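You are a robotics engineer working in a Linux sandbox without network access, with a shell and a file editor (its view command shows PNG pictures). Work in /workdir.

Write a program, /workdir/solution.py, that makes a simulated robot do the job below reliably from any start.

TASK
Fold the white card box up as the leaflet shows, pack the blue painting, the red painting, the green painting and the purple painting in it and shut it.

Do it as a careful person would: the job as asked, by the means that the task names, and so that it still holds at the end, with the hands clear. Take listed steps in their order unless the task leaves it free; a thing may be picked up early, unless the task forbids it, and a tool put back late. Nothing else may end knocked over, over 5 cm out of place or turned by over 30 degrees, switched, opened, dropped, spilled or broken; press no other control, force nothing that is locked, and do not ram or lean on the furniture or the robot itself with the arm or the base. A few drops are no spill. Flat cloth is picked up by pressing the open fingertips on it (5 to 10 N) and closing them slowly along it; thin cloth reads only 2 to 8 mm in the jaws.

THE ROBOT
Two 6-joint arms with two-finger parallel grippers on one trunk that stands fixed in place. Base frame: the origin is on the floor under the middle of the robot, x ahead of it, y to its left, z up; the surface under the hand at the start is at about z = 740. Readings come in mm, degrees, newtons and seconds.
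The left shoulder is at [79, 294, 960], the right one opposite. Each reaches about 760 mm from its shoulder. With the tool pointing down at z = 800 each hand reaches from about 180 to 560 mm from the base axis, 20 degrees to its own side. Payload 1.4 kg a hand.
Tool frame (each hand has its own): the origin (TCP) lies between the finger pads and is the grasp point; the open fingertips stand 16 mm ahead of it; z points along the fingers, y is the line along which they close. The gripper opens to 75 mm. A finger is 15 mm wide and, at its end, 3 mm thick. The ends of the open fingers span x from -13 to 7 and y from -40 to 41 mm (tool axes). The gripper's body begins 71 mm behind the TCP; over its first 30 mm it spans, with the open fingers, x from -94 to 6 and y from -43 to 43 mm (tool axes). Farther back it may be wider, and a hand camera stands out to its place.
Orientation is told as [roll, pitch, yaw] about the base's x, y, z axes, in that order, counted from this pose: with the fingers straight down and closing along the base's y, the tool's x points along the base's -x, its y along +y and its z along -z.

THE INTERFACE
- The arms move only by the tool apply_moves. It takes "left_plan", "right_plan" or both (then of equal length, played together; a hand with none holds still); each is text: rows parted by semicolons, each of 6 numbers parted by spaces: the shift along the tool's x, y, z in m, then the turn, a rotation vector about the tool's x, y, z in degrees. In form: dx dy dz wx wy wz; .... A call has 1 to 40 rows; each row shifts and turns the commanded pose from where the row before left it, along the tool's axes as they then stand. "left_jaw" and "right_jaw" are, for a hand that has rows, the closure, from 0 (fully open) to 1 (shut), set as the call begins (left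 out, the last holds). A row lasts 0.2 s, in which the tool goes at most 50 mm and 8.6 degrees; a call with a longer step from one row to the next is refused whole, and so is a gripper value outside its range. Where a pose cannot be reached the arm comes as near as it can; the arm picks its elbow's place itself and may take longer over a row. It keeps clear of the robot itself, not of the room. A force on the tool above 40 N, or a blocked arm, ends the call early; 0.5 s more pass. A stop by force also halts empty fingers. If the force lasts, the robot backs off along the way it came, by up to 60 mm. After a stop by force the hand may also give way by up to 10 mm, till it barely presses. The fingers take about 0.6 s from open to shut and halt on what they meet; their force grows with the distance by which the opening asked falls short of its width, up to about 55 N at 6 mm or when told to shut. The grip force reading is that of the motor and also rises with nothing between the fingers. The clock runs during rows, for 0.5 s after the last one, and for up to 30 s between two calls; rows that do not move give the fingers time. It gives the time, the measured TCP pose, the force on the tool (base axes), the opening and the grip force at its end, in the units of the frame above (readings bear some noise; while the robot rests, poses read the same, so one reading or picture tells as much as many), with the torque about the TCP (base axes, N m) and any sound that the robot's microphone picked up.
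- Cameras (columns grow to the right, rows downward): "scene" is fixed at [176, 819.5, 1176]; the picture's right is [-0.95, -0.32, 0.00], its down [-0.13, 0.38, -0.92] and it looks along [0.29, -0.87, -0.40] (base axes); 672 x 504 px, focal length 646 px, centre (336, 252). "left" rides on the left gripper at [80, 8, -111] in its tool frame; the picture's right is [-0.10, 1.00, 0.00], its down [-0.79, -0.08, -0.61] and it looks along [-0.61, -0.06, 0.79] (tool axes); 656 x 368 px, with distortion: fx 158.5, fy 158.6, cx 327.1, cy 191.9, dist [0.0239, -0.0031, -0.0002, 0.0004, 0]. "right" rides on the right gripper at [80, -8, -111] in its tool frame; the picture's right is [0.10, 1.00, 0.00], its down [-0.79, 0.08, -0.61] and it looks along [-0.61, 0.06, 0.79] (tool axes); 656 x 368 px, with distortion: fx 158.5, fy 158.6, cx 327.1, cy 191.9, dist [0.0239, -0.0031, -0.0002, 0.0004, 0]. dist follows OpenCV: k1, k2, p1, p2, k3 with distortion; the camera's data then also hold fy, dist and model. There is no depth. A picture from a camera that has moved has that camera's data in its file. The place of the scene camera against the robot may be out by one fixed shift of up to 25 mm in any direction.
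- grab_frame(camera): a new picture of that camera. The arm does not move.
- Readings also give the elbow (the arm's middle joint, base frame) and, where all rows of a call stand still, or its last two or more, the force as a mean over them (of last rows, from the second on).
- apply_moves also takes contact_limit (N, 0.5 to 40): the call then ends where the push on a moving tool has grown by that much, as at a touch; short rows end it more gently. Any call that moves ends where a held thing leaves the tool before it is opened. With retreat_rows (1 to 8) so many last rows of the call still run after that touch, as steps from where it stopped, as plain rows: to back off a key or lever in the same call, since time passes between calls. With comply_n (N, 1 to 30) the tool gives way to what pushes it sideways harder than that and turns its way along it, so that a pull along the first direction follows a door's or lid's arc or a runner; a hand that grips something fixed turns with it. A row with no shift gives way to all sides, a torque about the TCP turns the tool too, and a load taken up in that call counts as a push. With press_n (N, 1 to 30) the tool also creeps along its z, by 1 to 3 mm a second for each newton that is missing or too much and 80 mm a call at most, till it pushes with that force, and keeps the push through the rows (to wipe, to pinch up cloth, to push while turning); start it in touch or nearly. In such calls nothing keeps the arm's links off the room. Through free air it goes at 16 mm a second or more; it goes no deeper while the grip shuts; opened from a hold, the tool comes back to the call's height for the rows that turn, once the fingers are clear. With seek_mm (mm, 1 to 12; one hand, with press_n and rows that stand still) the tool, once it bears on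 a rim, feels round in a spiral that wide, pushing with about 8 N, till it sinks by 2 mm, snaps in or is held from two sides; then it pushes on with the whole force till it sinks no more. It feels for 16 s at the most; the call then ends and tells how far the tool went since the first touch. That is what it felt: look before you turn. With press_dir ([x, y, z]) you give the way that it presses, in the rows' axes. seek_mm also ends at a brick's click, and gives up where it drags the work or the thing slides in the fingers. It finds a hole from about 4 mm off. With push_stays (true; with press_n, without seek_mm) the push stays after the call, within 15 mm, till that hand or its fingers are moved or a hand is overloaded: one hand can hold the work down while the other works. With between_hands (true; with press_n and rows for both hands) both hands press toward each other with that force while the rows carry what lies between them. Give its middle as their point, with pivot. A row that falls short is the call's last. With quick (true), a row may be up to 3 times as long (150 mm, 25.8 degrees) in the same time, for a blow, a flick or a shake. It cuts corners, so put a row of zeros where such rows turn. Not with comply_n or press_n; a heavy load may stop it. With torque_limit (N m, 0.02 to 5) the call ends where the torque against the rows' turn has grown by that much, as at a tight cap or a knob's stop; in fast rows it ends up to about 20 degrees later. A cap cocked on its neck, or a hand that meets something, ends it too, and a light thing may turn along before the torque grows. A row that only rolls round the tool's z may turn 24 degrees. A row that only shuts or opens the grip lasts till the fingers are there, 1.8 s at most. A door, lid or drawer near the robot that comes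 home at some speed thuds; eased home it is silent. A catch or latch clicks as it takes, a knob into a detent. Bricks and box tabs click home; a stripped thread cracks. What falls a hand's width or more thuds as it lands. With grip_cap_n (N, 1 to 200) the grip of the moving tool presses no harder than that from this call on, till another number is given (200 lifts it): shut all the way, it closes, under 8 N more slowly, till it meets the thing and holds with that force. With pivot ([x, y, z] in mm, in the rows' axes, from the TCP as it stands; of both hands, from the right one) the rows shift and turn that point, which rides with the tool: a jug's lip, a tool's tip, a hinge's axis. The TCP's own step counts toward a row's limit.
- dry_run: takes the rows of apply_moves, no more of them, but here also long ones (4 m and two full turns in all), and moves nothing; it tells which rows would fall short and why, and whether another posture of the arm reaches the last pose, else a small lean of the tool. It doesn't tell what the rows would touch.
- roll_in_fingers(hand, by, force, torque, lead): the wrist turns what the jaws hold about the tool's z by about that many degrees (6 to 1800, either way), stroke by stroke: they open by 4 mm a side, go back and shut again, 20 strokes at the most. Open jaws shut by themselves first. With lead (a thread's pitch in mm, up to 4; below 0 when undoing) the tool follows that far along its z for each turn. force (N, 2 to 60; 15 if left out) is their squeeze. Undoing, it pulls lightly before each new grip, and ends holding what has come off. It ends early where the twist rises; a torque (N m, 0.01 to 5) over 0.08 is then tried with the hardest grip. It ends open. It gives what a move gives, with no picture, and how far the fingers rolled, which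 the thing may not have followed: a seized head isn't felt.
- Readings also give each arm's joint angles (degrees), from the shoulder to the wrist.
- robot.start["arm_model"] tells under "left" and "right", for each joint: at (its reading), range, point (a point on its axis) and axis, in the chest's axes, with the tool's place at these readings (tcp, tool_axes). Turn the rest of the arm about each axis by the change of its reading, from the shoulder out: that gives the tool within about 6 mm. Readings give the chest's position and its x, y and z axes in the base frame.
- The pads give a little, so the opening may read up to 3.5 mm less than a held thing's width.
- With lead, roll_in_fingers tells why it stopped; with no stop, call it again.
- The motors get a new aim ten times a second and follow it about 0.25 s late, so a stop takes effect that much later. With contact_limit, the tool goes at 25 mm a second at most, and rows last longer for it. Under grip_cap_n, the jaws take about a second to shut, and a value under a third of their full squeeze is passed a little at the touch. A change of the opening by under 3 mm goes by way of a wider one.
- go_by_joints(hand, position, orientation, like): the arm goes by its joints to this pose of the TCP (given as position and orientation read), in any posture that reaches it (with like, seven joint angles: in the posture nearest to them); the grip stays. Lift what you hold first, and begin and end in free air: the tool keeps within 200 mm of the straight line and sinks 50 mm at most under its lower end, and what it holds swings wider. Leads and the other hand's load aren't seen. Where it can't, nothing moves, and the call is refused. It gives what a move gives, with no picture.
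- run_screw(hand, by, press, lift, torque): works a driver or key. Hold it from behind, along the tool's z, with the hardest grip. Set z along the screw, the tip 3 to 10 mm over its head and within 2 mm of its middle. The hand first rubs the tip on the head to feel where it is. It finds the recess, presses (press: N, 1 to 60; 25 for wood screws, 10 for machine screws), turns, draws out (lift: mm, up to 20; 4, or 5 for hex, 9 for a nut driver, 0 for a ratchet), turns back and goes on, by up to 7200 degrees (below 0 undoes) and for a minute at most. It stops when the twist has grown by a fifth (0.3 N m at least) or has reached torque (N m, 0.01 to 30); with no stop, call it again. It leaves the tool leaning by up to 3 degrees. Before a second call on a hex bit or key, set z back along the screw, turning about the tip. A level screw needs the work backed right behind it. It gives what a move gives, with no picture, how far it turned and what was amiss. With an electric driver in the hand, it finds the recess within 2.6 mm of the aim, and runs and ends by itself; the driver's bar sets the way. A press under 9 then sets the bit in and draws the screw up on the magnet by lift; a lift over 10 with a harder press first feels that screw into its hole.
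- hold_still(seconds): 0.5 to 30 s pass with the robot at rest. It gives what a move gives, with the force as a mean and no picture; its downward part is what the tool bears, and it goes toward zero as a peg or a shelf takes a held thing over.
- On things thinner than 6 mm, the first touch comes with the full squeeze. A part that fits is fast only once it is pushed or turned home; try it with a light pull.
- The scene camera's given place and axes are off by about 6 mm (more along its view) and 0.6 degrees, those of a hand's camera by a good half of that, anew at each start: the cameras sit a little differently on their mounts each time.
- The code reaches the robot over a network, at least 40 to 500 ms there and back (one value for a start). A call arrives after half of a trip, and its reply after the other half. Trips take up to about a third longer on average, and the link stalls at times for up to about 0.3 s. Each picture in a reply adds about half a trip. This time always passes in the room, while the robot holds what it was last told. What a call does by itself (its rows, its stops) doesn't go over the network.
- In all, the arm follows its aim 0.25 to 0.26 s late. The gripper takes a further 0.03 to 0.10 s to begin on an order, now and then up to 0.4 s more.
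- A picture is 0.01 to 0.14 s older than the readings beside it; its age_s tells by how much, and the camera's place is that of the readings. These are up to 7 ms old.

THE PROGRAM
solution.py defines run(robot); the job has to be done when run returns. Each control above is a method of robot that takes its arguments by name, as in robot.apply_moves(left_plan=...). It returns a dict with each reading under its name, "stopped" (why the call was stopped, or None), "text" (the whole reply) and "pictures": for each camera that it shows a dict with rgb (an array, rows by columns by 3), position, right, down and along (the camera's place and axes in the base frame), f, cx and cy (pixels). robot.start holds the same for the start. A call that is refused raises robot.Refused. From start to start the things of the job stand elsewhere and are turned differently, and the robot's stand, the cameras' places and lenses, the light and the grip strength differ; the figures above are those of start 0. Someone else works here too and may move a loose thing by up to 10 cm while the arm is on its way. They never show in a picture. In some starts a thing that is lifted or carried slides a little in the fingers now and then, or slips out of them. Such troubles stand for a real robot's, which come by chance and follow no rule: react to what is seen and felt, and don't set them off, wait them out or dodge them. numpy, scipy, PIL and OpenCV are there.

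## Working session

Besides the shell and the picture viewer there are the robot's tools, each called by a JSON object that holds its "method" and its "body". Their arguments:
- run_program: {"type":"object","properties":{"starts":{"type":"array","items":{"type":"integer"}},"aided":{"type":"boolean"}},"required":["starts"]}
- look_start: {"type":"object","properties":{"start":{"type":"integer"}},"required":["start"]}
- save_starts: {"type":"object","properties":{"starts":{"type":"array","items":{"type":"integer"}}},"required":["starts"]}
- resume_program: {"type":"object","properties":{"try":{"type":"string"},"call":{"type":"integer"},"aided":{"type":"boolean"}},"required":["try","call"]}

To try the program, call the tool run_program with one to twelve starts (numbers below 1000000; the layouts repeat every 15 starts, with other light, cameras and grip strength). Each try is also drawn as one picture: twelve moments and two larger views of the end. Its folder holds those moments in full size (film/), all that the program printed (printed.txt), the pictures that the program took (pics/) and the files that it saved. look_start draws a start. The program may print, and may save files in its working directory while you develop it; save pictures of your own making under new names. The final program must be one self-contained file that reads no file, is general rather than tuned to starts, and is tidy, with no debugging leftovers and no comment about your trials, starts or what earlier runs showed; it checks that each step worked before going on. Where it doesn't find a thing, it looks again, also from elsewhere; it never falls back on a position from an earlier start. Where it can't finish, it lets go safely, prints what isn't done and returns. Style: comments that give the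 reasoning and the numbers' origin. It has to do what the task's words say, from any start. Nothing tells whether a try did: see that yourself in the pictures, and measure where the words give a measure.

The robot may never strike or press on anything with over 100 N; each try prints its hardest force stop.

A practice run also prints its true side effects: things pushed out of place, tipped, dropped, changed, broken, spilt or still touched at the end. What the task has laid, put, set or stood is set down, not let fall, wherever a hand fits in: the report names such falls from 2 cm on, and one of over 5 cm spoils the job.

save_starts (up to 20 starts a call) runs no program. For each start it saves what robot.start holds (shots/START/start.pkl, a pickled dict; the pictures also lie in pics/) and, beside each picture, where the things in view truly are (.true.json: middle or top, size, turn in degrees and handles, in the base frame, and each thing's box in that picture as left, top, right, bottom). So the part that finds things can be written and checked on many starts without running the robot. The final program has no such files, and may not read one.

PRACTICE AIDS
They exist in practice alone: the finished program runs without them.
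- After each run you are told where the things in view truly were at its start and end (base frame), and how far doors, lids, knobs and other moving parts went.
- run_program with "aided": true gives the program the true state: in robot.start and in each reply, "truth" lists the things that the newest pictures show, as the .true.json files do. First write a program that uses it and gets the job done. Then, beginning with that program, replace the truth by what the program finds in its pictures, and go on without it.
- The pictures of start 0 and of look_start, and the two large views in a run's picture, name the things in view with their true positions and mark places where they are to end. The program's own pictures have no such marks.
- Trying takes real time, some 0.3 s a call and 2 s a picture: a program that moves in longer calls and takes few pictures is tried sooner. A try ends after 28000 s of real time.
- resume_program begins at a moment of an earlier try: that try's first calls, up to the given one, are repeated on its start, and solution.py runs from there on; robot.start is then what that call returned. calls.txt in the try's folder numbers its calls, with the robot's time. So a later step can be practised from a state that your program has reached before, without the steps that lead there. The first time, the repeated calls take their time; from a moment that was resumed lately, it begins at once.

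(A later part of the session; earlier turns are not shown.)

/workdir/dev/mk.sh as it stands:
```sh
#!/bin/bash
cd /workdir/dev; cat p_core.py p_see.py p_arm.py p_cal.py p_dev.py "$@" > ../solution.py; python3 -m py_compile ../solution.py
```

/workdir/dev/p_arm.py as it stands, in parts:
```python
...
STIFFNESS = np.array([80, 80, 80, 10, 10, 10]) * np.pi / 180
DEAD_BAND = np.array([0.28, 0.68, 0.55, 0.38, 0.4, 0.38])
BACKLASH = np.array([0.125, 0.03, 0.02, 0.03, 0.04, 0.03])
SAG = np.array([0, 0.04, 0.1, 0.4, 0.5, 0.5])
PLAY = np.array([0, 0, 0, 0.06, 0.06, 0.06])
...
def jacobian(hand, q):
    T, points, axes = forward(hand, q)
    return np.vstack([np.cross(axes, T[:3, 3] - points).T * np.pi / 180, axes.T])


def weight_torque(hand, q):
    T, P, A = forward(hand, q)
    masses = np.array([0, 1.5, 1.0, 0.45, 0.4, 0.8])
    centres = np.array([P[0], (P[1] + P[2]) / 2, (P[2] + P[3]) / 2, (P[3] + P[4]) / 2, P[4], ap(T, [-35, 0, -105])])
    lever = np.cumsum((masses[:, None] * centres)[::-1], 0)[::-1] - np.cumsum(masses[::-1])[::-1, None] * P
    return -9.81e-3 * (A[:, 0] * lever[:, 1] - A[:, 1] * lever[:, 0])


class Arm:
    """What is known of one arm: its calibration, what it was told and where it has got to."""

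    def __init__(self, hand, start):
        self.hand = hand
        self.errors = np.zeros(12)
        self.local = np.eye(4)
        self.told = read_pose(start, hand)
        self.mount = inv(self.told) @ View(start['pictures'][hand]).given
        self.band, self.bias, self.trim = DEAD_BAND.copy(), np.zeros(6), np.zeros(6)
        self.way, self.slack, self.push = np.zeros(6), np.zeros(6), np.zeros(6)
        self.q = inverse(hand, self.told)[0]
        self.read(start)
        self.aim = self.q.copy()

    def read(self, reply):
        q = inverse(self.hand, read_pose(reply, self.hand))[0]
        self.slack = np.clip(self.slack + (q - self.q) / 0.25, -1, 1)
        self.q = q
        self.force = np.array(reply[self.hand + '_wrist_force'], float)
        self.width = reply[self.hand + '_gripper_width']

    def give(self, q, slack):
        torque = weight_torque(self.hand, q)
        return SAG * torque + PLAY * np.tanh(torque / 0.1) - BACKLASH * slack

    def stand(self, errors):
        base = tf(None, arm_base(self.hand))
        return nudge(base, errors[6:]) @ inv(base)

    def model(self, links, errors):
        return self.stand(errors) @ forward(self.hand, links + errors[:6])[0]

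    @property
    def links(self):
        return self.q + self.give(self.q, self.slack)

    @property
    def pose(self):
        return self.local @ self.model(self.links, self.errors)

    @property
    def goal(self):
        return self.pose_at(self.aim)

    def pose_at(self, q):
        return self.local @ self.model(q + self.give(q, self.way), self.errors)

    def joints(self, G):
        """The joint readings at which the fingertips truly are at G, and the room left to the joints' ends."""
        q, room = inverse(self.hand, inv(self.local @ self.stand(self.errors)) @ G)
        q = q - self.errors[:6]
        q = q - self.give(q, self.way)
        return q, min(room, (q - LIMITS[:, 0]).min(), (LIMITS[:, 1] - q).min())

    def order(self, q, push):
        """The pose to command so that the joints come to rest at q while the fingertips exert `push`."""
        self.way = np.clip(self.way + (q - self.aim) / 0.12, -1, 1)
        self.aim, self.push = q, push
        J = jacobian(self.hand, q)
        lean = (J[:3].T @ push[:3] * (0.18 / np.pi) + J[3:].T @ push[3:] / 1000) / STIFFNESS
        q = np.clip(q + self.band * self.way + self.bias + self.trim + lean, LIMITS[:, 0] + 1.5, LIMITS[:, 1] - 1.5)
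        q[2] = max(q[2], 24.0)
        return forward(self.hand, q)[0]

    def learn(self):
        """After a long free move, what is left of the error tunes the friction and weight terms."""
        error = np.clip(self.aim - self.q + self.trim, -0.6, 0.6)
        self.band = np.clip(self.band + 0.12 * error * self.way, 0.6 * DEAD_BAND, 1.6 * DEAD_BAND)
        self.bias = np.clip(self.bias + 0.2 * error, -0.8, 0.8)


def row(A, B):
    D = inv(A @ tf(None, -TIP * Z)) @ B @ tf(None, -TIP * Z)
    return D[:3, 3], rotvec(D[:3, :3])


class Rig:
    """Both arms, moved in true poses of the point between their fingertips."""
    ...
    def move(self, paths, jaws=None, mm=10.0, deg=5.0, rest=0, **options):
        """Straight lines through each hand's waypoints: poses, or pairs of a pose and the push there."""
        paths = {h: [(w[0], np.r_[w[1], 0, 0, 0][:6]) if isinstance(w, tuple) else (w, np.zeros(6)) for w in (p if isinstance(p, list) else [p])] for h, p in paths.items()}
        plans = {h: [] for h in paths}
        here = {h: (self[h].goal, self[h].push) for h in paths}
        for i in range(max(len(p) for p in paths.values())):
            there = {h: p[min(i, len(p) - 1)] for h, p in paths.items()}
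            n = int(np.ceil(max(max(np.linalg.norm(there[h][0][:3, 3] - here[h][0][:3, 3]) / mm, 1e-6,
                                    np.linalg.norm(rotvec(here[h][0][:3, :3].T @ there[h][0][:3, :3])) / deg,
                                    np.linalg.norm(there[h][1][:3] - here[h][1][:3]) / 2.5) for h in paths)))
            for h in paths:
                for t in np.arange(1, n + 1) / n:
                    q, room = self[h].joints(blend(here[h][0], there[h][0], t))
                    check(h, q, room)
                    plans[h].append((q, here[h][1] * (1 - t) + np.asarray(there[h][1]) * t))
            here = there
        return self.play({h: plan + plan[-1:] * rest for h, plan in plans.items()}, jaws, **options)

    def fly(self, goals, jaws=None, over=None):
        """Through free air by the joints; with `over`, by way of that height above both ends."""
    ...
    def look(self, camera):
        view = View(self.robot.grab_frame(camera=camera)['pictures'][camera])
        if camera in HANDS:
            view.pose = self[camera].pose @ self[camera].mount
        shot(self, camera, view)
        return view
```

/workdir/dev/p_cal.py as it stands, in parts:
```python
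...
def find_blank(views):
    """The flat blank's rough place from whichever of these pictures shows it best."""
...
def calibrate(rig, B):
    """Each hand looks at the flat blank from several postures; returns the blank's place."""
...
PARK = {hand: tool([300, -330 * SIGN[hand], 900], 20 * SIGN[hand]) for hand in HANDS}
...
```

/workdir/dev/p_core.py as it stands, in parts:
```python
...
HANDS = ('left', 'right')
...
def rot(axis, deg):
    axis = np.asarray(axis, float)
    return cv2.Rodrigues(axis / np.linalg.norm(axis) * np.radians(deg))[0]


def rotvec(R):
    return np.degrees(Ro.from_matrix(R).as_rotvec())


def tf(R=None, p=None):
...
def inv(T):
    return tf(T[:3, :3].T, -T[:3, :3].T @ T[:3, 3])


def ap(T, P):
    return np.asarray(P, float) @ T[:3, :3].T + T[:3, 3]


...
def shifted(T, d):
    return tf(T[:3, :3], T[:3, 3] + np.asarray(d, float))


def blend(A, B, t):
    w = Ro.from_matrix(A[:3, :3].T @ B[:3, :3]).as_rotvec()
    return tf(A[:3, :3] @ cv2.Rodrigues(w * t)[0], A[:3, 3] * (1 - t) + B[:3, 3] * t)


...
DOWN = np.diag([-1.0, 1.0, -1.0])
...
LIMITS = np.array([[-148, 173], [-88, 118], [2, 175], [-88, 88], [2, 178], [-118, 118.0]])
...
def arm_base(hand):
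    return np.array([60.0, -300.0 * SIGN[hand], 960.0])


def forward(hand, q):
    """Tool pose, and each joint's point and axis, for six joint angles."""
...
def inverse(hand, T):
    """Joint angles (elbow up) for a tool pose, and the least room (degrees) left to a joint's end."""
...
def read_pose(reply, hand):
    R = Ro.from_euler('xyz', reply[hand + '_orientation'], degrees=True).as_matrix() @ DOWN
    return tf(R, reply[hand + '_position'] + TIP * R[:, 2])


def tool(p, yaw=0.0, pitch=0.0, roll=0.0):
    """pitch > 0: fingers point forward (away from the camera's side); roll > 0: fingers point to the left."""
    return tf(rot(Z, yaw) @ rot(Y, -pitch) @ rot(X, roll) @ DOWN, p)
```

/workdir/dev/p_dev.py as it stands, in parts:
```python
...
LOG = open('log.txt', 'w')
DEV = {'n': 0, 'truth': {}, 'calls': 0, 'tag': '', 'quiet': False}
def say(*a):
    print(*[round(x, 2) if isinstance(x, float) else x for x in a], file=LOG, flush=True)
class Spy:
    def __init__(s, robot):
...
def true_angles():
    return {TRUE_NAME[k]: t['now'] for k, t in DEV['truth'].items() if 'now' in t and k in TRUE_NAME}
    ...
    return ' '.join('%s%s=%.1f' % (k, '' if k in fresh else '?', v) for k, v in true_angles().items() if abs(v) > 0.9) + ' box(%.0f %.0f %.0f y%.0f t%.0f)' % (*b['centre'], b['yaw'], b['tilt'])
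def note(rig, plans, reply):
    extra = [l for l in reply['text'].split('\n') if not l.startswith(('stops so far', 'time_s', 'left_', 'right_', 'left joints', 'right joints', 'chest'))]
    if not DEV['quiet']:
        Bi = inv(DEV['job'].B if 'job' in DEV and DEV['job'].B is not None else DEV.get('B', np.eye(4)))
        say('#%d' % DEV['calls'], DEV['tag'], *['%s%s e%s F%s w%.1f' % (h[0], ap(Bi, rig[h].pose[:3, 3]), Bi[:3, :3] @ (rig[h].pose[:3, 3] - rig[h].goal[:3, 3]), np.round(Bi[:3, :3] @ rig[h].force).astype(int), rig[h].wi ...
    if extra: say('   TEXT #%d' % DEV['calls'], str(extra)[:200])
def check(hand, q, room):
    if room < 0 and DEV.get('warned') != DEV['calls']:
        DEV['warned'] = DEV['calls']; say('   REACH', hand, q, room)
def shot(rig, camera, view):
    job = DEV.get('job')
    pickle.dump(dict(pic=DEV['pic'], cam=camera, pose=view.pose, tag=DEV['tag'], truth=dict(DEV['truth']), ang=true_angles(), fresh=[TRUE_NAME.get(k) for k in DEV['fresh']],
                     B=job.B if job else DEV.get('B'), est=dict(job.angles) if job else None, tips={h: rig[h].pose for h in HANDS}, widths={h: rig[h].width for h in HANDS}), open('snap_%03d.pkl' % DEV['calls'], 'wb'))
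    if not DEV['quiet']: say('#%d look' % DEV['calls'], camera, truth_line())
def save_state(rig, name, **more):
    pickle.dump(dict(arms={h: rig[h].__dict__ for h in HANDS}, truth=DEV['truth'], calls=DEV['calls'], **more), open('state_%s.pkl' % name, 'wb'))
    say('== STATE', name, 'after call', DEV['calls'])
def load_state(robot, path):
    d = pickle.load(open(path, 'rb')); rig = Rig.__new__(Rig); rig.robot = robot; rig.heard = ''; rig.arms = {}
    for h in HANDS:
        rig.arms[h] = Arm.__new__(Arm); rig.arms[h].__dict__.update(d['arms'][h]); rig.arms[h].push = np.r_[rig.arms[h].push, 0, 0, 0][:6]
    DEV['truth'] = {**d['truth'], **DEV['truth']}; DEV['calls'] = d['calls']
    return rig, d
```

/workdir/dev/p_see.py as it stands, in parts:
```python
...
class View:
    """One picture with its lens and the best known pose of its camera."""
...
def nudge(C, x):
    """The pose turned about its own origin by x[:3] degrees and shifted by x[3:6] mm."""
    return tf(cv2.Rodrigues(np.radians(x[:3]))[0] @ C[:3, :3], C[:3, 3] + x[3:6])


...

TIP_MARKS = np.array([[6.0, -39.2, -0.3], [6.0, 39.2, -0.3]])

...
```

```bash
cd /workdir/dev
python3 - <<'EOF'
s=open('p_see.py').read()
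s=s.replace("[[6.0, -39.2, -0.3], [6.0, 39.2, -0.3]]","[[6.0, -39.2, -2.1], [6.0, 39.2, -2.1]]")
open('p_see.py','w').write(s)
s=open('p_arm.py').read()
a=s.index("class Arm:"); b=s.index("def row(A, B):")
s=s[:a]+'''class Arm:
    """What is known of one arm: its calibration, what it was told and where it has got to."""

    def __init__(self, hand, start):
        self.hand = hand
        self.errors = np.zeros(12)
        self.local = np.eye(4)
        self.told = read_pose(start, hand)
        self.mount = inv(self.told) @ View(start['pictures'][hand]).given
        self.band, self.bias, self.trim = DEAD_BAND.copy(), np.zeros(6), np.zeros(6)
        self.way, self.slack, self.push = np.zeros(6), np.zeros(6), np.zeros(6)
        self.q = inverse(hand, self.told)[0]
        self.read(start)
        self.aim = self.q.copy()

    def read(self, reply):
        q = inverse(self.hand, read_pose(reply, self.hand))[0]
        self.slack = np.clip(self.slack + (q - self.q) / 0.25, -1, 1)
        self.q = q
        self.force = np.array(reply[self.hand + '_wrist_force'], float)
        self.torque = np.array(reply[self.hand + '_torque'], float)
        self.width = reply[self.hand + '_gripper_width']

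    def effort(self, q, push):
        """The joint torques that make the fingertips exert a force (N) and a moment (N mm)."""
        J = jacobian(self.hand, q)
        return J[:3].T @ push[:3] * (0.18 / np.pi) + J[3:].T @ push[3:] / 1000

    def give(self, q, slack, effort):
        torque = weight_torque(self.hand, q) - effort
        return SAG * torque + PLAY * np.tanh(torque / 0.1) - BACKLASH * slack

    def stand(self, errors):
        base = tf(None, arm_base(self.hand))
        return nudge(base, errors[6:]) @ inv(base)

    def model(self, links, errors):
        return self.stand(errors) @ forward(self.hand, links + errors[:6])[0]

    @property
    def links(self):
        lag = inverse(self.hand, self.told)[0] - self.q - self.bias
        return self.q + self.give(self.q, self.slack, STIFFNESS * (lag - np.clip(lag, -self.band, self.band)))

    @property
    def pose(self):
        return self.local @ self.model(self.links, self.errors)

    @property
    def goal(self):
        return self.local @ self.model(self.aim + self.give(self.aim, self.way, self.effort(self.aim, self.push)), self.errors)

    def joints(self, G, push=np.zeros(6)):
        """The joint readings at which the fingertips truly are at G, and the room left to the joints' ends."""
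        q, room = inverse(self.hand, inv(self.local @ self.stand(self.errors)) @ G)
        q = q - self.errors[:6]
        q = q - self.give(q, self.way, self.effort(q, push))
        return q, min(room, (q - LIMITS[:, 0]).min(), (LIMITS[:, 1] - q).min())

    def order(self, q, push):
        """The pose to command so that the joints come to rest at q while the fingertips exert `push`."""
        free = q + self.effort(q, push) / STIFFNESS
        self.way = np.clip(self.way + (free - self.aim - self.effort(self.aim, self.push) / STIFFNESS) / 0.12, -1, 1)
        self.aim, self.push = q, push
        q = np.clip(free + self.band * self.way + self.bias + self.trim, LIMITS[:, 0] + 1.5, LIMITS[:, 1] - 1.5)
        q[2] = max(q[2], 24.0)
        return forward(self.hand, q)[0]

    def learn(self):
        """After a long free move, what is left of the error tunes the friction and weight terms."""
        error = np.clip(self.aim - self.q + self.trim, -0.6, 0.6)
        self.band = np.clip(self.band + 0.12 * error * self.way, 0.6 * DEAD_BAND, 1.6 * DEAD_BAND)
        self.bias = np.clip(self.bias + 0.2 * error, -0.8, 0.8)


'''+s[b:]
s=s.replace('''                    q, room = self[h].joints(blend(here[h][0], there[h][0], t))
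                    check(h, q, room)
                    plans[h].append((q, here[h][1] * (1 - t) + np.asarray(there[h][1]) * t))''','''                    push = here[h][1] * (1 - t) + there[h][1] * t
                    q, room = self[h].joints(blend(here[h][0], there[h][0], t), push)
                    check(h, q, room)
                    plans[h].append((q, push))''')
open('p_arm.py','w').write(s)
s=open('p_dev.py').read()
s=s.replace("def note(rig, plans, reply):\n","def note(rig, plans, reply):\n    save_state(rig, DEV['calls'])\n")
s=s.replace("    job = DEV.get('job')\n","    job = DEV.get('job'); save_state(rig, DEV['calls'])\n")
a=s.index("def save_state"); b=s.index("def load_state")
s=s[:a]+'''def save_state(rig, name):
    os.makedirs('st', exist_ok=True); job = DEV.get('job')
    pickle.dump(dict(arms={h: rig[h].__dict__ for h in HANDS}, truth=DEV['truth'], calls=DEV['calls'], B=DEV.get('B'), job={k: v for k, v in job.__dict__.items() if k not in ('rig', 'robot')} if job else None), open('st/%s.pkl' % name, 'wb'))
'''+s[b:]
s=s.replace("def load_state(robot, path):\n    d = pickle.load(open(path, 'rb'));","def load_state(robot, run, call):\n    import glob\n    d = pickle.load(open(glob.glob('/workdir/runs/%03d_*/st/%d.pkl' % (run, call))[0], 'rb'));")
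s=s.replace("'%s%s e%s F%s w%.1f' % (h[0], ap(Bi, rig[h].pose[:3, 3]), Bi[:3, :3] @ (rig[h].pose[:3, 3] - rig[h].goal[:3, 3]), np.round(Bi[:3, :3] @ rig[h].force).astype(int), rig[h].width)",
 "'%s%s e%s%s F%s M%s w%.1f' % (h[0], ap(Bi, rig[h].pose[:3, 3]), Bi[:3, :3] @ (rig[h].pose[:3, 3] - rig[h].goal[:3, 3]), np.round(Bi[:3, :3] @ rotvec(rig[h].pose[:3, :3] @ rig[h].goal[:3, :3].T)).astype(int), np.round(Bi[:3, :3] @ rig[h].force).astype(int), np.round(100 * Bi[:3, :3] @ rig[h].torque).astype(int), rig[h].width)")
s=s.replace("def say(*a):\n    print(*[round(x, 2) if isinstance(x, float) else x for x in a], file=LOG, flush=True)","def say(*a):\n    import re\n    print(re.sub(r'\\[ +', '[', re.sub(r' +', ' ', ' '.join(str(round(x, 2) if isinstance(x, float) else x) for x in a))), file=LOG, flush=True)")
open('p_dev.py','w').write(s)
EOF
cat > e9.py <<'EOF'

def run(robot):
    robot=Spy(robot); rig=Rig(robot)
    B=find_blank([View(p) for p in robot.start['pictures'].values()])
    DEV['quiet']=True
    B=calibrate(rig,B); DEV['B']=B; DEV['quiet']=False
    rig.fly(PARK)
    W=B@tf(rot(Z,90))
    def at(p,yaw=0,pitch=0,roll=0,off=(0,0,0)):
        T=tf(W[:3,:3]@tool(p,yaw,pitch,roll)[:3,:3],ap(B,p)); return T@tf(None,-np.array(off,float))
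    L,R='left','right'
    DEV['tag']='hold'
    bx,by=B[:3,0],B[:3,1]
    rig.fly({L:at([-20,0,25],0,0,-20),R:at([150,0,25],0,0,5,(0,-20,0))},{L:0,R:40},over=830)
    H=at([-20,0,4],0,0,-20)
    rig.move({L:shifted(H,6*Z)},mm=5); 
    rig.move({L:(H,-4*Z)},mm=3)
    rig.move({L:(H,-22*Z)},mm=3,rest=1); rig.look('scene')
    # c1 is the corner on the camera's side, c2 the one at the back
    S=lambda x,z,yaw,pitch,roll=6,cx=6:at([x,cx*-1.0,z],yaw,pitch,roll,(cx,-20,0))
    N=6
    DEV['tag']='walk'
    rig.move({R:[S(141,20,-10,0),S(141,6,-10,0)]},mm=8)
    rig.move({R:(S(141,.3,-10,0),-2*Z)},mm=3,rest=1)
    rig.move({R:(S(134.6,.3,-10,0),-2*Z-3*bx)},mm=3,rest=1)
    rig.move({R:(S(134.6,.3,-10,0),-2*Z-N*bx),L:(H,-22*Z+N*bx/2)},mm=3,rest=1); rig.look(R)
    for p in (8,16,24):
        rig.move({R:(S(134.6,.3+12*np.sin(np.radians(p)),-10,-p),p/12*Z-N*bx)},mm=3,deg=3,rest=1)
    DEV['tag']='yaw'
    rig.move({R:(S(134.6,5.2,8,-24),2*Z-N*bx)},mm=3,deg=3,rest=1)
    rig.move({R:(S(134.6,5.2,8,-24,25),2*Z-N*bx)},mm=3,deg=3,rest=1); rig.look(R)
    DEV['tag']='lift'
    for th in [10,15,20,25,30,35,40,45,50,60]:
        c,s=np.cos(np.radians(th)),np.sin(np.radians(th))
        F=min(th/3.2,5+(th-16)/10)
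        a=np.radians(min(65,90-th))
        rig.move({R:(S(91.5+43*c+1.5*s,43*s+1.5-1.5*c,8,-24,25),F*(np.sin(np.radians(40))*Z-np.cos(np.radians(40))*bx)/np.sin(np.radians(40+th)))},mm=3,rest=1)
    rig.look('scene'); rig.look(R)
    DEV['tag']='off'
    rig.move({R:S(150,30,8,-24,25)},mm=5,rest=1)
    rig.move({R:S(150,70,0,0,0),L:shifted(H,3*Z)},mm=8,rest=1); rig.move({L:shifted(H,70*Z)})
    rig.fly({R:PARK[R]}); rig.look('scene')
EOF
./mk.sh e9.py
```

```text
(no output)
```

{"method": "run_program", "body": {"starts": [13], "aided": true}}

```text
start 13: the program ran to its end; ended at 102 s after 64 calls; force stops 0; side effects: none; picture: runs/012_start13/film.png
truly, at the start (base frame, mm): white card box middle [405.0, -11.0, 741.0], turned -105.0 degrees; blue painting middle [413.0, 195.0, 748.0], turned -118.0 degrees; white card box inside top [407.0, -11.0, 743.0], turned -105.0 degrees; red painting middle [397.0, -276.0, 748.0], turned 41.0 degrees; green painting middle [638.0, 208.0, 748.0], turned 61.0 degrees; purple painting middle [588.0, -276.0, 748.0], turned 140.0 degrees; white card box left front ear middle [345.0, 122.0, 741.0], turned to -0.0 degrees (shut 90.0, open 0.0); white card box wall top middle [294.0, 19.0, 741.0], turned to -0.0 degrees (shut 90.0, open 0.0); white card box inner wall middle [270.0, 25.0, 741.0], turned to 0.0 degrees (shut 90.0, open 0.0); white card box front wall middle [318.0, 12.0, 741.0], turned to -0.0 degrees (shut 90.0, open 0.0); white card box left side middle [435.0, 98.0, 741.0], turned to 0.0 degrees (shut 90.0, open 0.0); white card box right front ear middle [287.0, -96.0, 741.0], turned to -0.0 degrees (shut 90.0, open 0.0); white card box right side middle [376.0, -120.0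, 741.0], turned to 0.0 degrees (shut 90.0, open 0.0); white card box left back ear middle [522.0, 75.0, 741.0], turned to 0.0 degrees (shut 90.0, open 0.0); white card box right back ear middle [463.0, -143.0, 741.0], turned to 0.0 degrees (shut 90.0, open 0.0); white card box back wall middle [493.0, -34.0, 741.0], turned to -0.0 degrees (shut 90.0, open 0.0)
truly, at the end (base frame, mm): white card box middle [405.0, -11.0, 741.0], turned -105.0 degrees; blue painting middle [413.0, 195.0, 748.0], turned -118.0 degrees; white card box inside top [407.0, -12.0, 743.0], turned -105.0 degrees; red painting middle [397.0, -276.0, 748.0], turned 41.0 degrees; green painting middle [638.0, 208.0, 748.0], turned 61.0 degrees; purple painting middle [588.0, -276.0, 748.0], turned 140.0 degrees; white card box left side middle [435.0, 98.0, 742.0], turned to 0.1 degrees (shut 90.0, open 0.0); white card box back wall middle [493.0, -34.0, 742.0], turned to 0.0 degrees (shut 90.0, open 0.0); white card box front wall middle [318.0, 12.0, 742.0], turned to 0.0 degrees (shut 90.0, open 0.0); white card box wall top middle [294.0, 19.0, 742.0], turned to -0.0 degrees (shut 90.0, open 0.0); white card box left back ear middle [522.0, 75.0, 742.0], turned to 0.1 degrees (shut 90.0, open 0.0); white card box left front ear middle [345.0, 122.0, 742.0], turned to 0.0 degrees (shut 90.0, open 0.0); white card box right side middle [376.0, -120.0, 742.0], turned to 0.0 degrees (shut 90.0, open 0.0); white card box inner wall middle [270.0, 25.0, 742.0], turned to -0.0 degrees (shut 90.0, open 0.0); white card box right back ear middle [463.0, -143.0, 742.0], turned to 0.1 degrees (shut 90.0, open 0.0); white card box right front ear middle [287.0, -96.0, 742.0], turned to -0.0 degrees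 (shut 90.0, open 0.0)
truly, parts that move: white card box left front ear turns from 90 (shut) to 0 (open) degrees: -0 at the start, -0 to -0 on the way, 0 at the end; white card box wall top turns from 90 (shut) to 0 (open) degrees: -0 at the start, -0 to -0 on the way, -0 at the end; white card box inner wall turns from 90 (shut) to 0 (open) degrees: 0 at the start, 0 to 0 on the way, -0 at the end; white card box front wall turns from 90 (shut) to 0 (open) degrees: -0 at the start, -0 to -0 on the way, 0 at the end; white card box left side turns from 90 (shut) to 0 (open) degrees: 0 at the start, 0 to 0.1 on the way, 0.1 at the end; white card box right front ear turns from 90 (shut) to 0 (open) degrees: -0 at the start, -0 to -0 on the way, -0 at the end; white card box right side turns from 90 (shut) to 0 (open) degrees: 0 at the start, 0 to 6.5 on the way, 0 at the end; white card box left back ear turns from 90 (shut) to 0 (open) degrees: 0 at the start, 0 to 0.1 on the way, 0.1 at the end
```

```bash
cd /workdir; grep -v survey $(ls -d runs/* | tail -1)/log.txt | cut -c1-200
```

```text
cal left [0. 0.4 -0.1 2.1 -0.2 -3.2 0.1 -1.1 -0. 0. 0. -3. ] [76.1 3.8 -127.5] [1.3 2. 0.9 0.5 1.5 1.6 2.1] [396.5 -9. 740. ] -104.79 [0.3 0.8 0.5 0.4 0.4 0.3] [0. -0. -0.1 0.1 -0.1 -0. ]
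cal right [0.5 -0.4 -0.2 -1.9 1.2 1.2 -0. -0.4 0.1 -5.7 1.6 -0.8] [81.7 -7.8 -133. ] [1.3 2. 1. 0.5 1.5 1.6 2.1 0.5 0.7 0.3 0.8 0.7 0.9 1.3] [404.4 -8.3 740. ] -104.38 [0.2 0.6 0.4 0.3 0.3 0.3] [-0. -
#31 l[-303.7 -185.5 161.8] e[-1.9 -0.2 1.8][0 0 0] F[0 2 0] M[-3 1 0] w75.1 r[338.5 -21. 162.7] e[1.1 0.1 2.8][0 0 0] F[0 1 1] M[0 -1 -2] w75.1 box(405 -11 741 y-105 t0)
#32 hold l[-21. 0.3 25.3] e[1. -0.5 -0. ][0 0 0] F[1 2 0] M[-2 4 5] w0.0 r[130.5 1.8 28.5] e[-1.1 0.8 1.4][0 0 0] F[1 0 0] M[-1 0 4] w40.0 box(405 -11 741 y-105 t0)
#33 hold l[-19.7 -1.5 10.5] e[0.4 -1.4 0.6][0 0 0] F[0 0 1] M[1 1 -4] w0.0 box(405 -11 741 y-105 t0)
#34 hold l[-21.8 -5.3 2.4] e[-2. -5.2 -1.7][-1 1 0] F[0 0 4] M[0 2 1] w0.0 box(405 -11 741 y-105 t0)
#35 hold l[-20.5 -5.2 1.5] e[-0.4 -5.2 -2.5][-1 0 0] F[1 1 25] M[-1 -8 0] w0.0 box(405 -11 741 y-105 t0)
#36 look scene box(405 -11 741 y-105 t0)
#37 walk r[122.3 3.8 8.3] e[-0. 0.7 0.2][0 0 0] F[0 0 0] M[-5 -2 -2] w40.0 box(405 -11 741 y-105 t0)
#38 walk r[124.6 3.2 2.1] e[2.5 0.2 -0.4][0 -1 0] F[-1 -1 5] M[4 -12 0] w40.0 box(405 -11 741 y-105 t0)
#39 walk r[115.2 3.7 2.5] e[-1.7 0.1 0.3][0 0 0] F[3 2 2] M[-3 -13 4] w40.3 box(405 -11 741 y-105 t0)
#40 walk r[115.3 2.9 2.5] e[-0.9 -0.2 0.5][0 0 0] F[7 -1 0] M[-2 -12 6] w40.6 l[-20.1 -5.1 2. ] e[0.3 -4.9 -1.5][-1 0 -1] F[-3 -2 20] M[2 -1 -1] w0.0 box(405 -11 741 y-105 t0)
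#41 look right box(405 -11 741 y-105 t0)
#42 walk r[114.2 2.8 3.2] e[-0.5 0.1 -0.3][0 0 0] F[6 -2 -1] M[5 -10 -1] w40.6 sideR=2.5 box(405 -11 741 y-105 t0)
#43 walk r[114.4 3. 4.7] e[-1.8 -0.6 0.8][0 0 0] F[6 -3 0] M[6 -5 11] w40.6 sideR=6.5 box(405 -11 741 y-105 t0)
#44 walk r[85.3 11.3 21.5] e[-30.9 7.7 16.9][1 7 -2] F[0 -1 0] M[2 -1 1] w40.0 box(405 -11 741 y-105 t0)
#45 yaw r[79.1 1.7 17.5] e[-35.9 3.2 12.7][1 7 -3] F[1 -1 1] M[1 2 -5] w40.0 box(405 -11 741 y-105 t0)
#46 yaw r[86. 1.8 26.6] e[-28.6 2.8 16.4][-1 6 -2] F[-1 3 0] M[2 -5 -1] w40.0 box(405 -11 741 y-105 t0)
#47 look right box(405 -11 741 y-105 t0)
#48 lift r[97.5 -0.7 26.5] e[-17.2 -1.1 13.7][-2 4 -2] F[0 2 -1] M[2 1 -1] w40.0 box(405 -11 741 y-105 t0)
#49 lift r[90.9 2. 37.6] e[-24.9 0.8 21.3][-1 6 -2] F[0 3 -1] M[4 -1 0] w40.0 box(405 -11 741 y-105 t0)
#50 lift r[87.4 0.4 42.4] e[-25.9 0.2 22.3][-2 6 -2] F[1 0 -1] M[5 -2 2] w40.0 box(405 -11 741 y-105 t0)
#51 lift r[85.5 0.7 46.4] e[-26.5 0.5 22.8][-2 6 -2] F[0 0 0] M[2 -1 1] w40.0 box(405 -11 741 y-105 t0)
#52 lift r[81.9 -0.1 51.5] e[-28.5 -0.3 24.5][-2 7 -2] F[-1 1 -1] M[2 0 0] w40.0 box(405 -11 741 y-105 t0)
#53 lift r[79. -0.2 56.4] e[-29.5 -0.4 26.2][-2 7 -2] F[0 2 -2] M[0 -2 2] w40.0 box(405 -11 741 y-105 t0)
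#54 lift r[74.1 0.5 62. ] e[-32.2 0.3 28.8][-2 8 -2] F[0 1 -1] M[1 -1 5] w40.0 box(405 -11 741 y-105 t0)
#55 lift r[71.4 -0.3 66.1] e[-32.5 -0.5 30. ][-2 8 -2] F[0 0 0] M[3 -3 3] w40.0 box(405 -11 741 y-105 t0)
#56 lift r[67. -1. 69.6] e[-34.2 -1.2 30.9][-3 8 -3] F[0 0 0] M[5 -5 1] w40.0 box(405 -11 741 y-105 t0)
#57 lift r[57. -0.9 81.1] e[-38.2 -1.1 37.8][-3 10 -3] F[0 0 -1] M[2 0 1] w40.0 box(405 -11 741 y-105 t0)
#58 look scene box(405 -11 741 y-105 t0)
#59 look right box(405 -11 741 y-105 t0)
#60 off r[128.6 0.1 34.8] e[-0.8 0.7 -1.1][0 0 0] F[0 0 1] M[0 0 -1] w40.0 box(405 -11 741 y-105 t0)
#61 off r[130.7 2. 69.7] e[-0.7 1.2 0. ][0 1 0] F[-1 1 0] M[-1 2 4] w40.0 l[-18.4 1.3 7.7] e[-0.2 2.1 1. ][0 0 0] F[-1 -2 0] M[2 4 0] w0.0 box(405 -11 741 y-105 t0)
#62 off l[-19.9 1.1 74.1] e[0.1 1.2 0.2][0 0 0] F[2 2 -1] M[0 2 6] w0.0 box(405 -11 741 y-105 t0)
#63 off r[336.8 -19.1 160.8] e[0.4 2.2 0.9][0 0 0] F[-1 2 0] M[-2 1 -2] w40.0 box(405 -11 741 y-105 t0)
#64 look scene box(405 -11 741 y-105 t0)
```

```bash
cd /workdir/dev; cat > e10.py <<'EOF'

def run(robot):
    robot=Spy(robot); rig,d=load_state(robot,12,36); B=DEV['B']=d['B']
    W=B@tf(rot(Z,90))
    def at(p,yaw=0,pitch=0,roll=0,off=(0,0,0)):
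        T=tf(W[:3,:3]@rot(Z,yaw)@rot(X,roll)@rot(Y,-pitch)@DOWN,ap(B,p)); return T@tf(None,-np.array(off,float))
    L,R='left','right'
    bx,by=B[:3,0],B[:3,1]
    H=at([-20,0,4],0,0,-20)
    S=lambda x,z,pitch,roll=8,cx=6:at([x,cx*-1.0,z],0,pitch,roll,(cx,-20,0))
    N=9
    DEV['tag']='walk'
    rig.move({R:[S(141,20,10),S(141,6,10)]},mm=8)
    rig.move({R:(S(141,.3,10),-2*Z)},mm=3,rest=1)
    rig.move({R:(S(134.6,.3,10),-2*Z-3*bx)},mm=3,rest=1)
    rig.move({R:(S(134.6,.3,10),-2*Z-N*bx),L:(H,-22*Z+N*bx/2)},mm=3,rest=1)
    rig.move({R:(S(134.6,4.5,10),1.5*Z-N*bx)},mm=3,deg=3,rest=1)
    for p in (0,-10,-20):
        rig.move({R:(S(134.6,4.5,p),1.5*Z-N*bx)},mm=3,deg=3,rest=1)
    DEV['tag']='roll'
    rig.move({R:(S(134.6,4.5,-20,25),1.5*Z-N*bx)},mm=3,deg=3,rest=1); rig.look(R)
    DEV['tag']='lift'
    for th in [10,15,20,25,30,35,40,45,50,60]:
        c,s=np.cos(np.radians(th)),np.sin(np.radians(th))
        F=min(th/3.2,5+(th-16)/10); a=np.radians(15)
        rig.move({R:(S(91.5+43*c+1.5*s,43*s+1.5-1.5*c,-20,25),F*(np.sin(a)*Z-np.cos(a)*bx)/np.sin(a+np.radians(th)))},mm=3,rest=1)
        if true_angles()['sideR']<th/4: break
    rig.look('scene'); rig.look(R)
    DEV['tag']='off'
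    rig.move({R:S(150,30,-20,25)},mm=5,rest=1)
    rig.move({R:S(150,70,0,0),L:shifted(H,3*Z)},mm=8,rest=1); rig.move({L:shifted(H,70*Z)})
    rig.fly({R:PARK[R]}); rig.look('scene')
EOF
./mk.sh e10.py
```

```text
(no output)
```

{"method": "resume_program", "body": {"try": "012_start13", "call": 36, "aided": true}}

```text
start 13: the program ran to its end; ended at 90 s after 18 calls; force stops 0; side effects: none; picture: runs/013_start13/film.png
truly, at the start (base frame, mm): white card box middle [405.0, -11.0, 741.0], turned -105.0 degrees; blue painting middle [413.0, 195.0, 748.0], turned -118.0 degrees; white card box inside top [407.0, -11.0, 743.0], turned -105.0 degrees; red painting middle [397.0, -276.0, 748.0], turned 41.0 degrees; green painting middle [638.0, 208.0, 748.0], turned 61.0 degrees; purple painting middle [588.0, -276.0, 748.0], turned 140.0 degrees; white card box left front ear middle [345.0, 122.0, 741.0], turned to -0.0 degrees (shut 90.0, open 0.0); white card box wall top middle [294.0, 19.0, 741.0], turned to -0.0 degrees (shut 90.0, open 0.0); white card box inner wall middle [270.0, 25.0, 741.0], turned to 0.0 degrees (shut 90.0, open 0.0); white card box front wall middle [318.0, 12.0, 741.0], turned to -0.0 degrees (shut 90.0, open 0.0); white card box left side middle [435.0, 98.0, 741.0], turned to 0.0 degrees (shut 90.0, open 0.0); white card box right front ear middle [287.0, -96.0, 741.0], turned to -0.0 degrees (shut 90.0, open 0.0); white card box right side middle [376.0, -120.0, 741.0], turned to 0.0 degrees (shut 90.0, open 0.0); white card box left back ear middle [522.0, 75.0, 741.0], turned to 0.0 degrees (shut 90.0, open 0.0); white card box right back ear middle [463.0, -143.0, 741.0], turned to 0.0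 degrees (shut 90.0, open 0.0); white card box back wall middle [493.0, -34.0, 741.0], turned to -0.0 degrees (shut 90.0, open 0.0)
truly, at the end (base frame, mm): white card box middle [405.0, -11.0, 741.0], turned -105.0 degrees; blue painting middle [413.0, 195.0, 748.0], turned -118.0 degrees; white card box inside top [407.0, -11.0, 743.0], turned -105.0 degrees; red painting middle [397.0, -276.0, 748.0], turned 41.0 degrees; green painting middle [638.0, 208.0, 748.0], turned 61.0 degrees; purple painting middle [588.0, -276.0, 748.0], turned 140.0 degrees; white card box left side middle [435.0, 98.0, 742.0], turned to 0.1 degrees (shut 90.0, open 0.0); white card box back wall middle [493.0, -34.0, 742.0], turned to 0.0 degrees (shut 90.0, open 0.0); white card box front wall middle [318.0, 12.0, 742.0], turned to 0.0 degrees (shut 90.0, open 0.0); white card box wall top middle [294.0, 19.0, 742.0], turned to -0.0 degrees (shut 90.0, open 0.0); white card box left back ear middle [522.0, 75.0, 742.0], turned to 0.1 degrees (shut 90.0, open 0.0); white card box left front ear middle [345.0, 122.0, 742.0], turned to 0.0 degrees (shut 90.0, open 0.0); white card box right side middle [376.0, -120.0, 742.0], turned to 0.4 degrees (shut 90.0, open 0.0); white card box inner wall middle [270.0, 25.0, 742.0], turned to -0.0 degrees (shut 90.0, open 0.0); white card box right back ear middle [463.0, -143.0, 742.0], turned to 0.0 degrees (shut 90.0, open 0.0); white card box right front ear middle [287.0, -96.0, 742.0], turned to -0.0 degrees (shut 90.0, open 0.0)
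truly, parts that move: white card box left front ear turns from 90 (shut) to 0 (open) degrees: -0 at the start, -0 to -0 on the way, 0 at the end; white card box wall top turns from 90 (shut) to 0 (open) degrees: -0 at the start, -0 to -0 on the way, -0 at the end; white card box inner wall turns from 90 (shut) to 0 (open) degrees: 0 at the start, 0 to 0 on the way, -0 at the end; white card box front wall turns from 90 (shut) to 0 (open) degrees: -0 at the start, -0 to -0 on the way, 0 at the end; white card box left side turns from 90 (shut) to 0 (open) degrees: 0 at the start, 0 to 0.1 on the way, 0.1 at the end; white card box right front ear turns from 90 (shut) to 0 (open) degrees: -0 at the start, -0 to -0 on the way, -0 at the end; white card box right side turns from 90 (shut) to 0 (open) degrees: 0 at the start, 0 to 3.8 on the way, 0.4 at the end; white card box left back ear turns from 90 (shut) to 0 (open) degrees: 0 at the start, 0 to 0.1 on the way, 0.1 at the end
```

```bash
cd /workdir; grep -v survey $(ls -d runs/* | tail -1)/log.txt | cut -c1-200
```

```text
#37 walk r[121.8 0. 9.2] e[0.6 0.4 -0.7][0 0 0] F[2 0 1] M[-5 0 -5] w40.0 box(405 -11 741 y-105 t0)
#38 walk r[123.9 -1.7 4. ] e[2.6 -1.6 -0.1][0 0 0] F[1 -1 5] M[0 -9 -1] w40.0 box(405 -11 741 y-105 t0)
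#39 walk r[114.3 -0.7 4.2] e[-1. -0.5 0.3][-1 0 0] F[4 -2 1] M[-1 -4 1] w40.3 box(405 -11 741 y-105 t0)
#40 walk r[115. -2.5 3.7] e[-0.2 -2.1 -0. ][-1 0 0] F[10 1 0] M[-5 -17 4] w40.9 l[-19.9 -4.8 2.2] e[0.5 -4.5 -1.2][-1 1 -1] F[-5 -1 19] M[3 -5 0] w0.0 box(405 -11 741 y-105 t0)
#41 walk r[114.9 -2.5 6. ] e[-0.1 -2.4 -2.2][-1 0 0] F[8 2 -1] M[-2 -12 5] w40.9 sideR=3.8 box(405 -11 741 y-105 t0)
#42 walk r[55.8 19.5 35.7] e[-57.8 20.6 28.1][3 13 1] F[1 0 2] M[-2 -7 2] w40.0 box(405 -11 741 y-105 t0)
#43 walk r[58.5 14.2 27. ] e[-56.2 14.4 20.8][3 12 -1] F[0 -1 1] M[2 0 -3] w40.0 box(405 -11 741 y-105 t0)
#44 walk r[62.2 9.9 22.6] e[-52.4 10.4 17.4][1 11 -2] F[0 -1 1] M[6 -2 2] w40.0 box(405 -11 741 y-105 t0)
#45 roll r[73.4 8. 32.9] e[-42.3 8.6 22. ][1 10 -1] F[-1 1 -1] M[1 -6 0] w40.0 box(405 -11 741 y-105 t0)
#46 look right box(405 -11 741 y-105 t0)
#47 lift r[81. 3.8 32.8] e[-33.9 4.1 18.7][0 8 -1] F[0 1 -1] M[2 5 -2] w40.0 box(405 -11 741 y-105 t0)
#48 look scene box(405 -11 741 y-105 t0)
#49 look right box(405 -11 741 y-105 t0)
#50 off r[131.7 -0.2 35.5] e[0.6 0.3 -1.1][0 0 0] F[-2 2 -1] M[1 -3 -2] w40.0 box(405 -11 741 y-105 t0)
#51 off r[131.1 2.1 68. ] e[-0.3 1.3 -1.9][0 0 0] F[0 1 0] M[1 2 -2] w40.0 l[-19.5 -1.2 6.5] e[-1.2 -0.4 -0.3][-1 0 0] F[0 1 -1] M[3 -1 -3] w0.0 box(405 -11 741 y-105 t0)
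#52 off l[-19.5 0.3 73.3] e[0.5 0.4 -0.6][0 0 0] F[-1 1 -1] M[1 -1 1] w0.0 box(405 -11 741 y-105 t0)
#53 off r[335.6 -18.4 161.1] e[-0.8 2.8 0.9][0 0 0] F[-1 3 1] M[3 0 0] w40.0 box(405 -11 741 y-105 t0)
#54 look scene box(405 -11 741 y-105 t0)
```

```bash
cd /workdir/dev
cat > e11.py <<'EOF'

def run(robot):
    robot=Spy(robot); rig,d=load_state(robot,12,36); B=DEV['B']=d['B']
    W=B@tf(rot(Z,90))
    def at(p,yaw=0,pitch=0,roll=0,off=(0,0,0)):
        T=tf(W[:3,:3]@rot(Z,yaw)@rot(X,roll)@rot(Y,-pitch)@DOWN,ap(B,p)); return T@tf(None,-np.array(off,float))
    L,R='left','right'
    bx,by=B[:3,0],B[:3,1]
    H=at([-20,0,3],0,0,-20)
    S=lambda x,z,roll=5:at([x,0,z],0,0,roll,(0,-20,0))
    N=15
    DEV['tag']='crack'
    rig.move({R:[S(141,20),S(141,6)]},mm=8)
    rig.move({R:(S(141,.3),-2*Z)},mm=3,rest=1)
    rig.move({R:(S(134.6,.3),-2*Z-3*bx)},mm=3,rest=1)
    rig.move({R:(S(134.6,.3),-2*Z-N*bx),L:(H,-25*Z+N*bx/2)},mm=3,rest=1)
    def way(th,roll=5):
        c,s=np.cos(np.radians(th)),np.sin(np.radians(th)); F=min(.31*th,4.4+.11*(th-14))
        return S(91.5+43*c+1.5*s,.3+43*s+1.5-1.5*c,roll),c,s,F
    for th in [5,10,14,18,21,24]:
        T,c,s,F=way(th)
        rig.move({R:(T,-N*(c*bx+s*Z)+F*(c*Z-s*bx))},mm=3,rest=1)
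        if true_angles()['sideR']<th/4 or true_angles()['sideR']>21: break
    DEV['tag']='lower'
    rig.move({R:(way(8)[0],-6*bx)},mm=3,rest=1)
    rig.move({R:S(142,5)},mm=3,rest=1)
    rig.move({R:S(142,3,25)},mm=3,rest=1)
    rig.move({R:(S(142,1.5,25),-2*Z)},mm=3,rest=1)
    rig.move({R:(S(133.5,1.5,25),-2*Z-2.5*bx)},mm=3,rest=1); rig.look(R)
    DEV['tag']='lift'
    for th in [10,15,20,25,30,35,40,45,50,60]:
        T,c,s,F=way(th,25); a=np.radians(15)
        rig.move({R:(T@tf(None,2.5*Z),F*(np.sin(a)*Z-np.cos(a)*bx)/np.sin(a+np.radians(th)))},mm=3,rest=1)
        if true_angles()['sideR']<th/4: break
    rig.look('scene'); rig.look(R)
    DEV['tag']='off'
    rig.move({R:S(150,30,25)},mm=5,rest=1)
    rig.move({R:S(150,70,0),L:shifted(H,3*Z)},mm=8,rest=1); rig.move({L:shifted(H,70*Z)})
    rig.fly({R:PARK[R]}); rig.look('scene')
EOF
./mk.sh e11.py
```

```text
(no output)
```

{"method": "resume_program", "body": {"try": "012_start13", "call": 36, "aided": true}}

```text
start 13: the program ran to its end; ended at 93 s after 20 calls; force stops 0; side effects: none; picture: runs/014_start13/film.png
truly, at the start (base frame, mm): white card box middle [405.0, -11.0, 741.0], turned -105.0 degrees; blue painting middle [413.0, 195.0, 748.0], turned -118.0 degrees; white card box inside top [407.0, -11.0, 743.0], turned -105.0 degrees; red painting middle [397.0, -276.0, 748.0], turned 41.0 degrees; green painting middle [638.0, 208.0, 748.0], turned 61.0 degrees; purple painting middle [588.0, -276.0, 748.0], turned 140.0 degrees; white card box left front ear middle [345.0, 122.0, 741.0], turned to -0.0 degrees (shut 90.0, open 0.0); white card box wall top middle [294.0, 19.0, 741.0], turned to -0.0 degrees (shut 90.0, open 0.0); white card box inner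 wall middle [270.0, 25.0, 741.0], turned to 0.0 degrees (shut 90.0, open 0.0); white card box front wall middle [318.0, 12.0, 741.0], turned to -0.0 degrees (shut 90.0, open 0.0); white card box left side middle [435.0, 98.0, 741.0], turned to 0.0 degrees (shut 90.0, open 0.0); white card box right front ear middle [287.0, -96.0, 741.0], turned to -0.0 degrees (shut 90.0, open 0.0); white card box right side middle [376.0, -120.0, 741.0], turned to 0.0 degrees (shut 90.0, open 0.0); white card box left back ear middle [522.0, 75.0, 741.0], turned to 0.0 degrees (shut 90.0, open 0.0); white card box right back ear middle [463.0, -143.0, 741.0], turned to 0.0 degrees (shut 90.0, open 0.0); white card box back wall middle [493.0, -34.0, 741.0], turned to -0.0 degrees (shut 90.0, open 0.0)
truly, at the end (base frame, mm): white card box middle [405.0, -11.0, 741.0], turned -105.0 degrees; blue painting middle [413.0, 195.0, 748.0], turned -118.0 degrees; white card box inside top [407.0, -12.0, 743.0], turned -105.0 degrees; red painting middle [397.0, -276.0, 748.0], turned 41.0 degrees; green painting middle [638.0, 208.0, 748.0], turned 61.0 degrees; purple painting middle [588.0, -276.0, 748.0], turned 140.0 degrees; white card box left side middle [435.0, 98.0, 742.0], turned to 0.1 degrees (shut 90.0, open 0.0); white card box back wall middle [493.0, -35.0, 742.0], turned to 0.0 degrees (shut 90.0, open 0.0); white card box front wall middle [318.0, 12.0, 742.0], turned to 0.0 degrees (shut 90.0, open 0.0); white card box wall top middle [294.0, 19.0, 742.0], turned to -0.0 degrees (shut 90.0, open 0.0); white card box left back ear middle [522.0, 75.0, 742.0], turned to 0.1 degrees (shut 90.0, open 0.0); white card box left front ear middle [345.0, 122.0, 742.0],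 turned to 0.0 degrees (shut 90.0, open 0.0); white card box right side middle [376.0, -121.0, 742.0], turned to 0.0 degrees (shut 90.0, open 0.0); white card box inner wall middle [270.0, 25.0, 742.0], turned to -0.0 degrees (shut 90.0, open 0.0); white card box right back ear middle [463.0, -144.0, 742.0], turned to 0.1 degrees (shut 90.0, open 0.0); white card box right front ear middle [287.0, -97.0, 742.0], turned to -0.0 degrees (shut 90.0, open 0.0)
truly, parts that move: white card box left front ear turns from 90 (shut) to 0 (open) degrees: -0 at the start, -0 to -0 on the way, 0 at the end; white card box wall top turns from 90 (shut) to 0 (open) degrees: -0 at the start, -0 to -0 on the way, -0 at the end; white card box inner wall turns from 90 (shut) to 0 (open) degrees: 0 at the start, 0 to 0 on the way, -0 at the end; white card box front wall turns from 90 (shut) to 0 (open) degrees: -0 at the start, -0 to -0 on the way, 0 at the end; white card box left side turns from 90 (shut) to 0 (open) degrees: 0 at the start, 0 to 0.1 on the way, 0.1 at the end; white card box right front ear turns from 90 (shut) to 0 (open) degrees: -0 at the start, -0 to -0 on the way, -0 at the end; white card box right side turns from 90 (shut) to 0 (open) degrees: 0 at the start, 0 to 5.2 on the way, 0 at the end; white card box left back ear turns from 90 (shut) to 0 (open) degrees: 0 at the start, 0 to 0.1 on the way, 0.1 at the end
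```

```bash
cd /workdir; grep -v survey $(ls -d runs/* | tail -1)/log.txt | cut -c1-200
```

```text
#37 crack r[121.1 0.7 7.1] e[-0.1 0.8 -0.7][0 0 0] F[1 0 1] M[-5 -2 -4] w40.0 box(405 -11 741 y-105 t0)
#38 crack r[123.3 -0.9 1.5] e[2.4 -0.6 -0.6][0 0 0] F[0 -1 5] M[9 -12 0] w40.0 box(405 -11 741 y-105 t0)
#39 crack r[114.2 0.8 2. ] e[-0.9 1. 0.1][0 1 0] F[4 -2 1] M[-2 -5 2] w40.3 box(405 -11 741 y-105 t0)
#40 crack r[115.3 -2.5 1.2] e[0.5 -2.2 -0.5][0 0 0] F[16 -1 0] M[-1 -23 5] w41.5 l[-19.1 -5.1 1.7] e[1.2 -5.2 -1.1][-1 0 -1] F[-7 1 26] M[2 6 -2] w0.0 box(405 -11 741 y-105 t0)
#41 crack r[114.9 -2. 1.4] e[0.4 -2. -4.3][0 0 0] F[15 1 -1] M[3 -20 6] w41.5 box(405 -11 741 y-105 t0)
#42 lower r[113.4 0.5 2.8] e[0.6 1.4 -5.7][0 0 0] F[6 -1 0] M[-1 -8 2] w40.6 sideR=1.3 box(405 -11 741 y-105 t0)
#43 lower r[119. -0.3 2. ] e[-3.1 -0.2 -4.8][0 0 0] F[0 0 0] M[3 2 -1] w40.0 sideR=1.4 box(405 -11 741 y-105 t0)
#44 lower r[124.4 -0.4 9.5] e[0.1 -0. -1.4][0 0 0] F[1 1 0] M[-3 -6 -2] w40.0 sideR=1.4 box(405 -11 741 y-105 t0)
#45 lower r[125.2 -0. 9.1] e[1.6 -0. -1.3][0 -1 0] F[0 -2 5] M[5 -6 -2] w40.0 sideR=1.4 box(405 -11 741 y-105 t0)
#46 lower r[116. 3.2 9.7] e[-1. 2.3 0.1][0 0 0] F[3 1 3] M[-2 -7 4] w40.3 sideR=1.0 box(405 -11 741 y-105 t0)
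#47 look right sideR=1.0 box(405 -11 741 y-105 t0)
#48 lift r[115.8 2.4 11.9] e[0.7 2.7 -1.7][0 0 0] F[8 0 -3] M[0 -15 1] w40.6 sideR=5.2 box(405 -11 741 y-105 t0)
#49 lift r[70.3 10.1 44.5] e[-44. 10.3 26.9][3 10 2] F[-1 1 -1] M[1 -6 -2] w40.0 box(405 -11 741 y-105 t0)
#50 look scene box(405 -11 741 y-105 t0)
#51 look right box(405 -11 741 y-105 t0)
#52 off r[130.9 -3.3 37.3] e[0.6 -2.6 -1.4][-1 0 0] F[0 0 -1] M[3 0 -1] w40.0 box(405 -11 741 y-105 t0)
#53 off r[130.8 1.9 70.8] e[-0.5 1. 0.6][0 0 0] F[2 -2 1] M[0 2 -1] w40.0 l[-18.7 0.4 7. ] e[-0.3 1.5 1.6][0 0 0] F[-1 0 0] M[2 1 -1] w0.0 box(405 -11 741 y-105 t0)
#54 off l[-19.6 0.1 71.6] e[0.4 0.2 -1.3][0 0 0] F[0 0 0] M[2 0 -1] w0.0 box(405 -11 741 y-105 t0)
#55 off r[335.4 -19.5 160.4] e[-1. 1.9 0.5][0 0 0] F[0 0 1] M[2 1 1] w40.0 box(405 -11 741 y-105 t0)
#56 look scene box(405 -11 741 y-105 t0)
```

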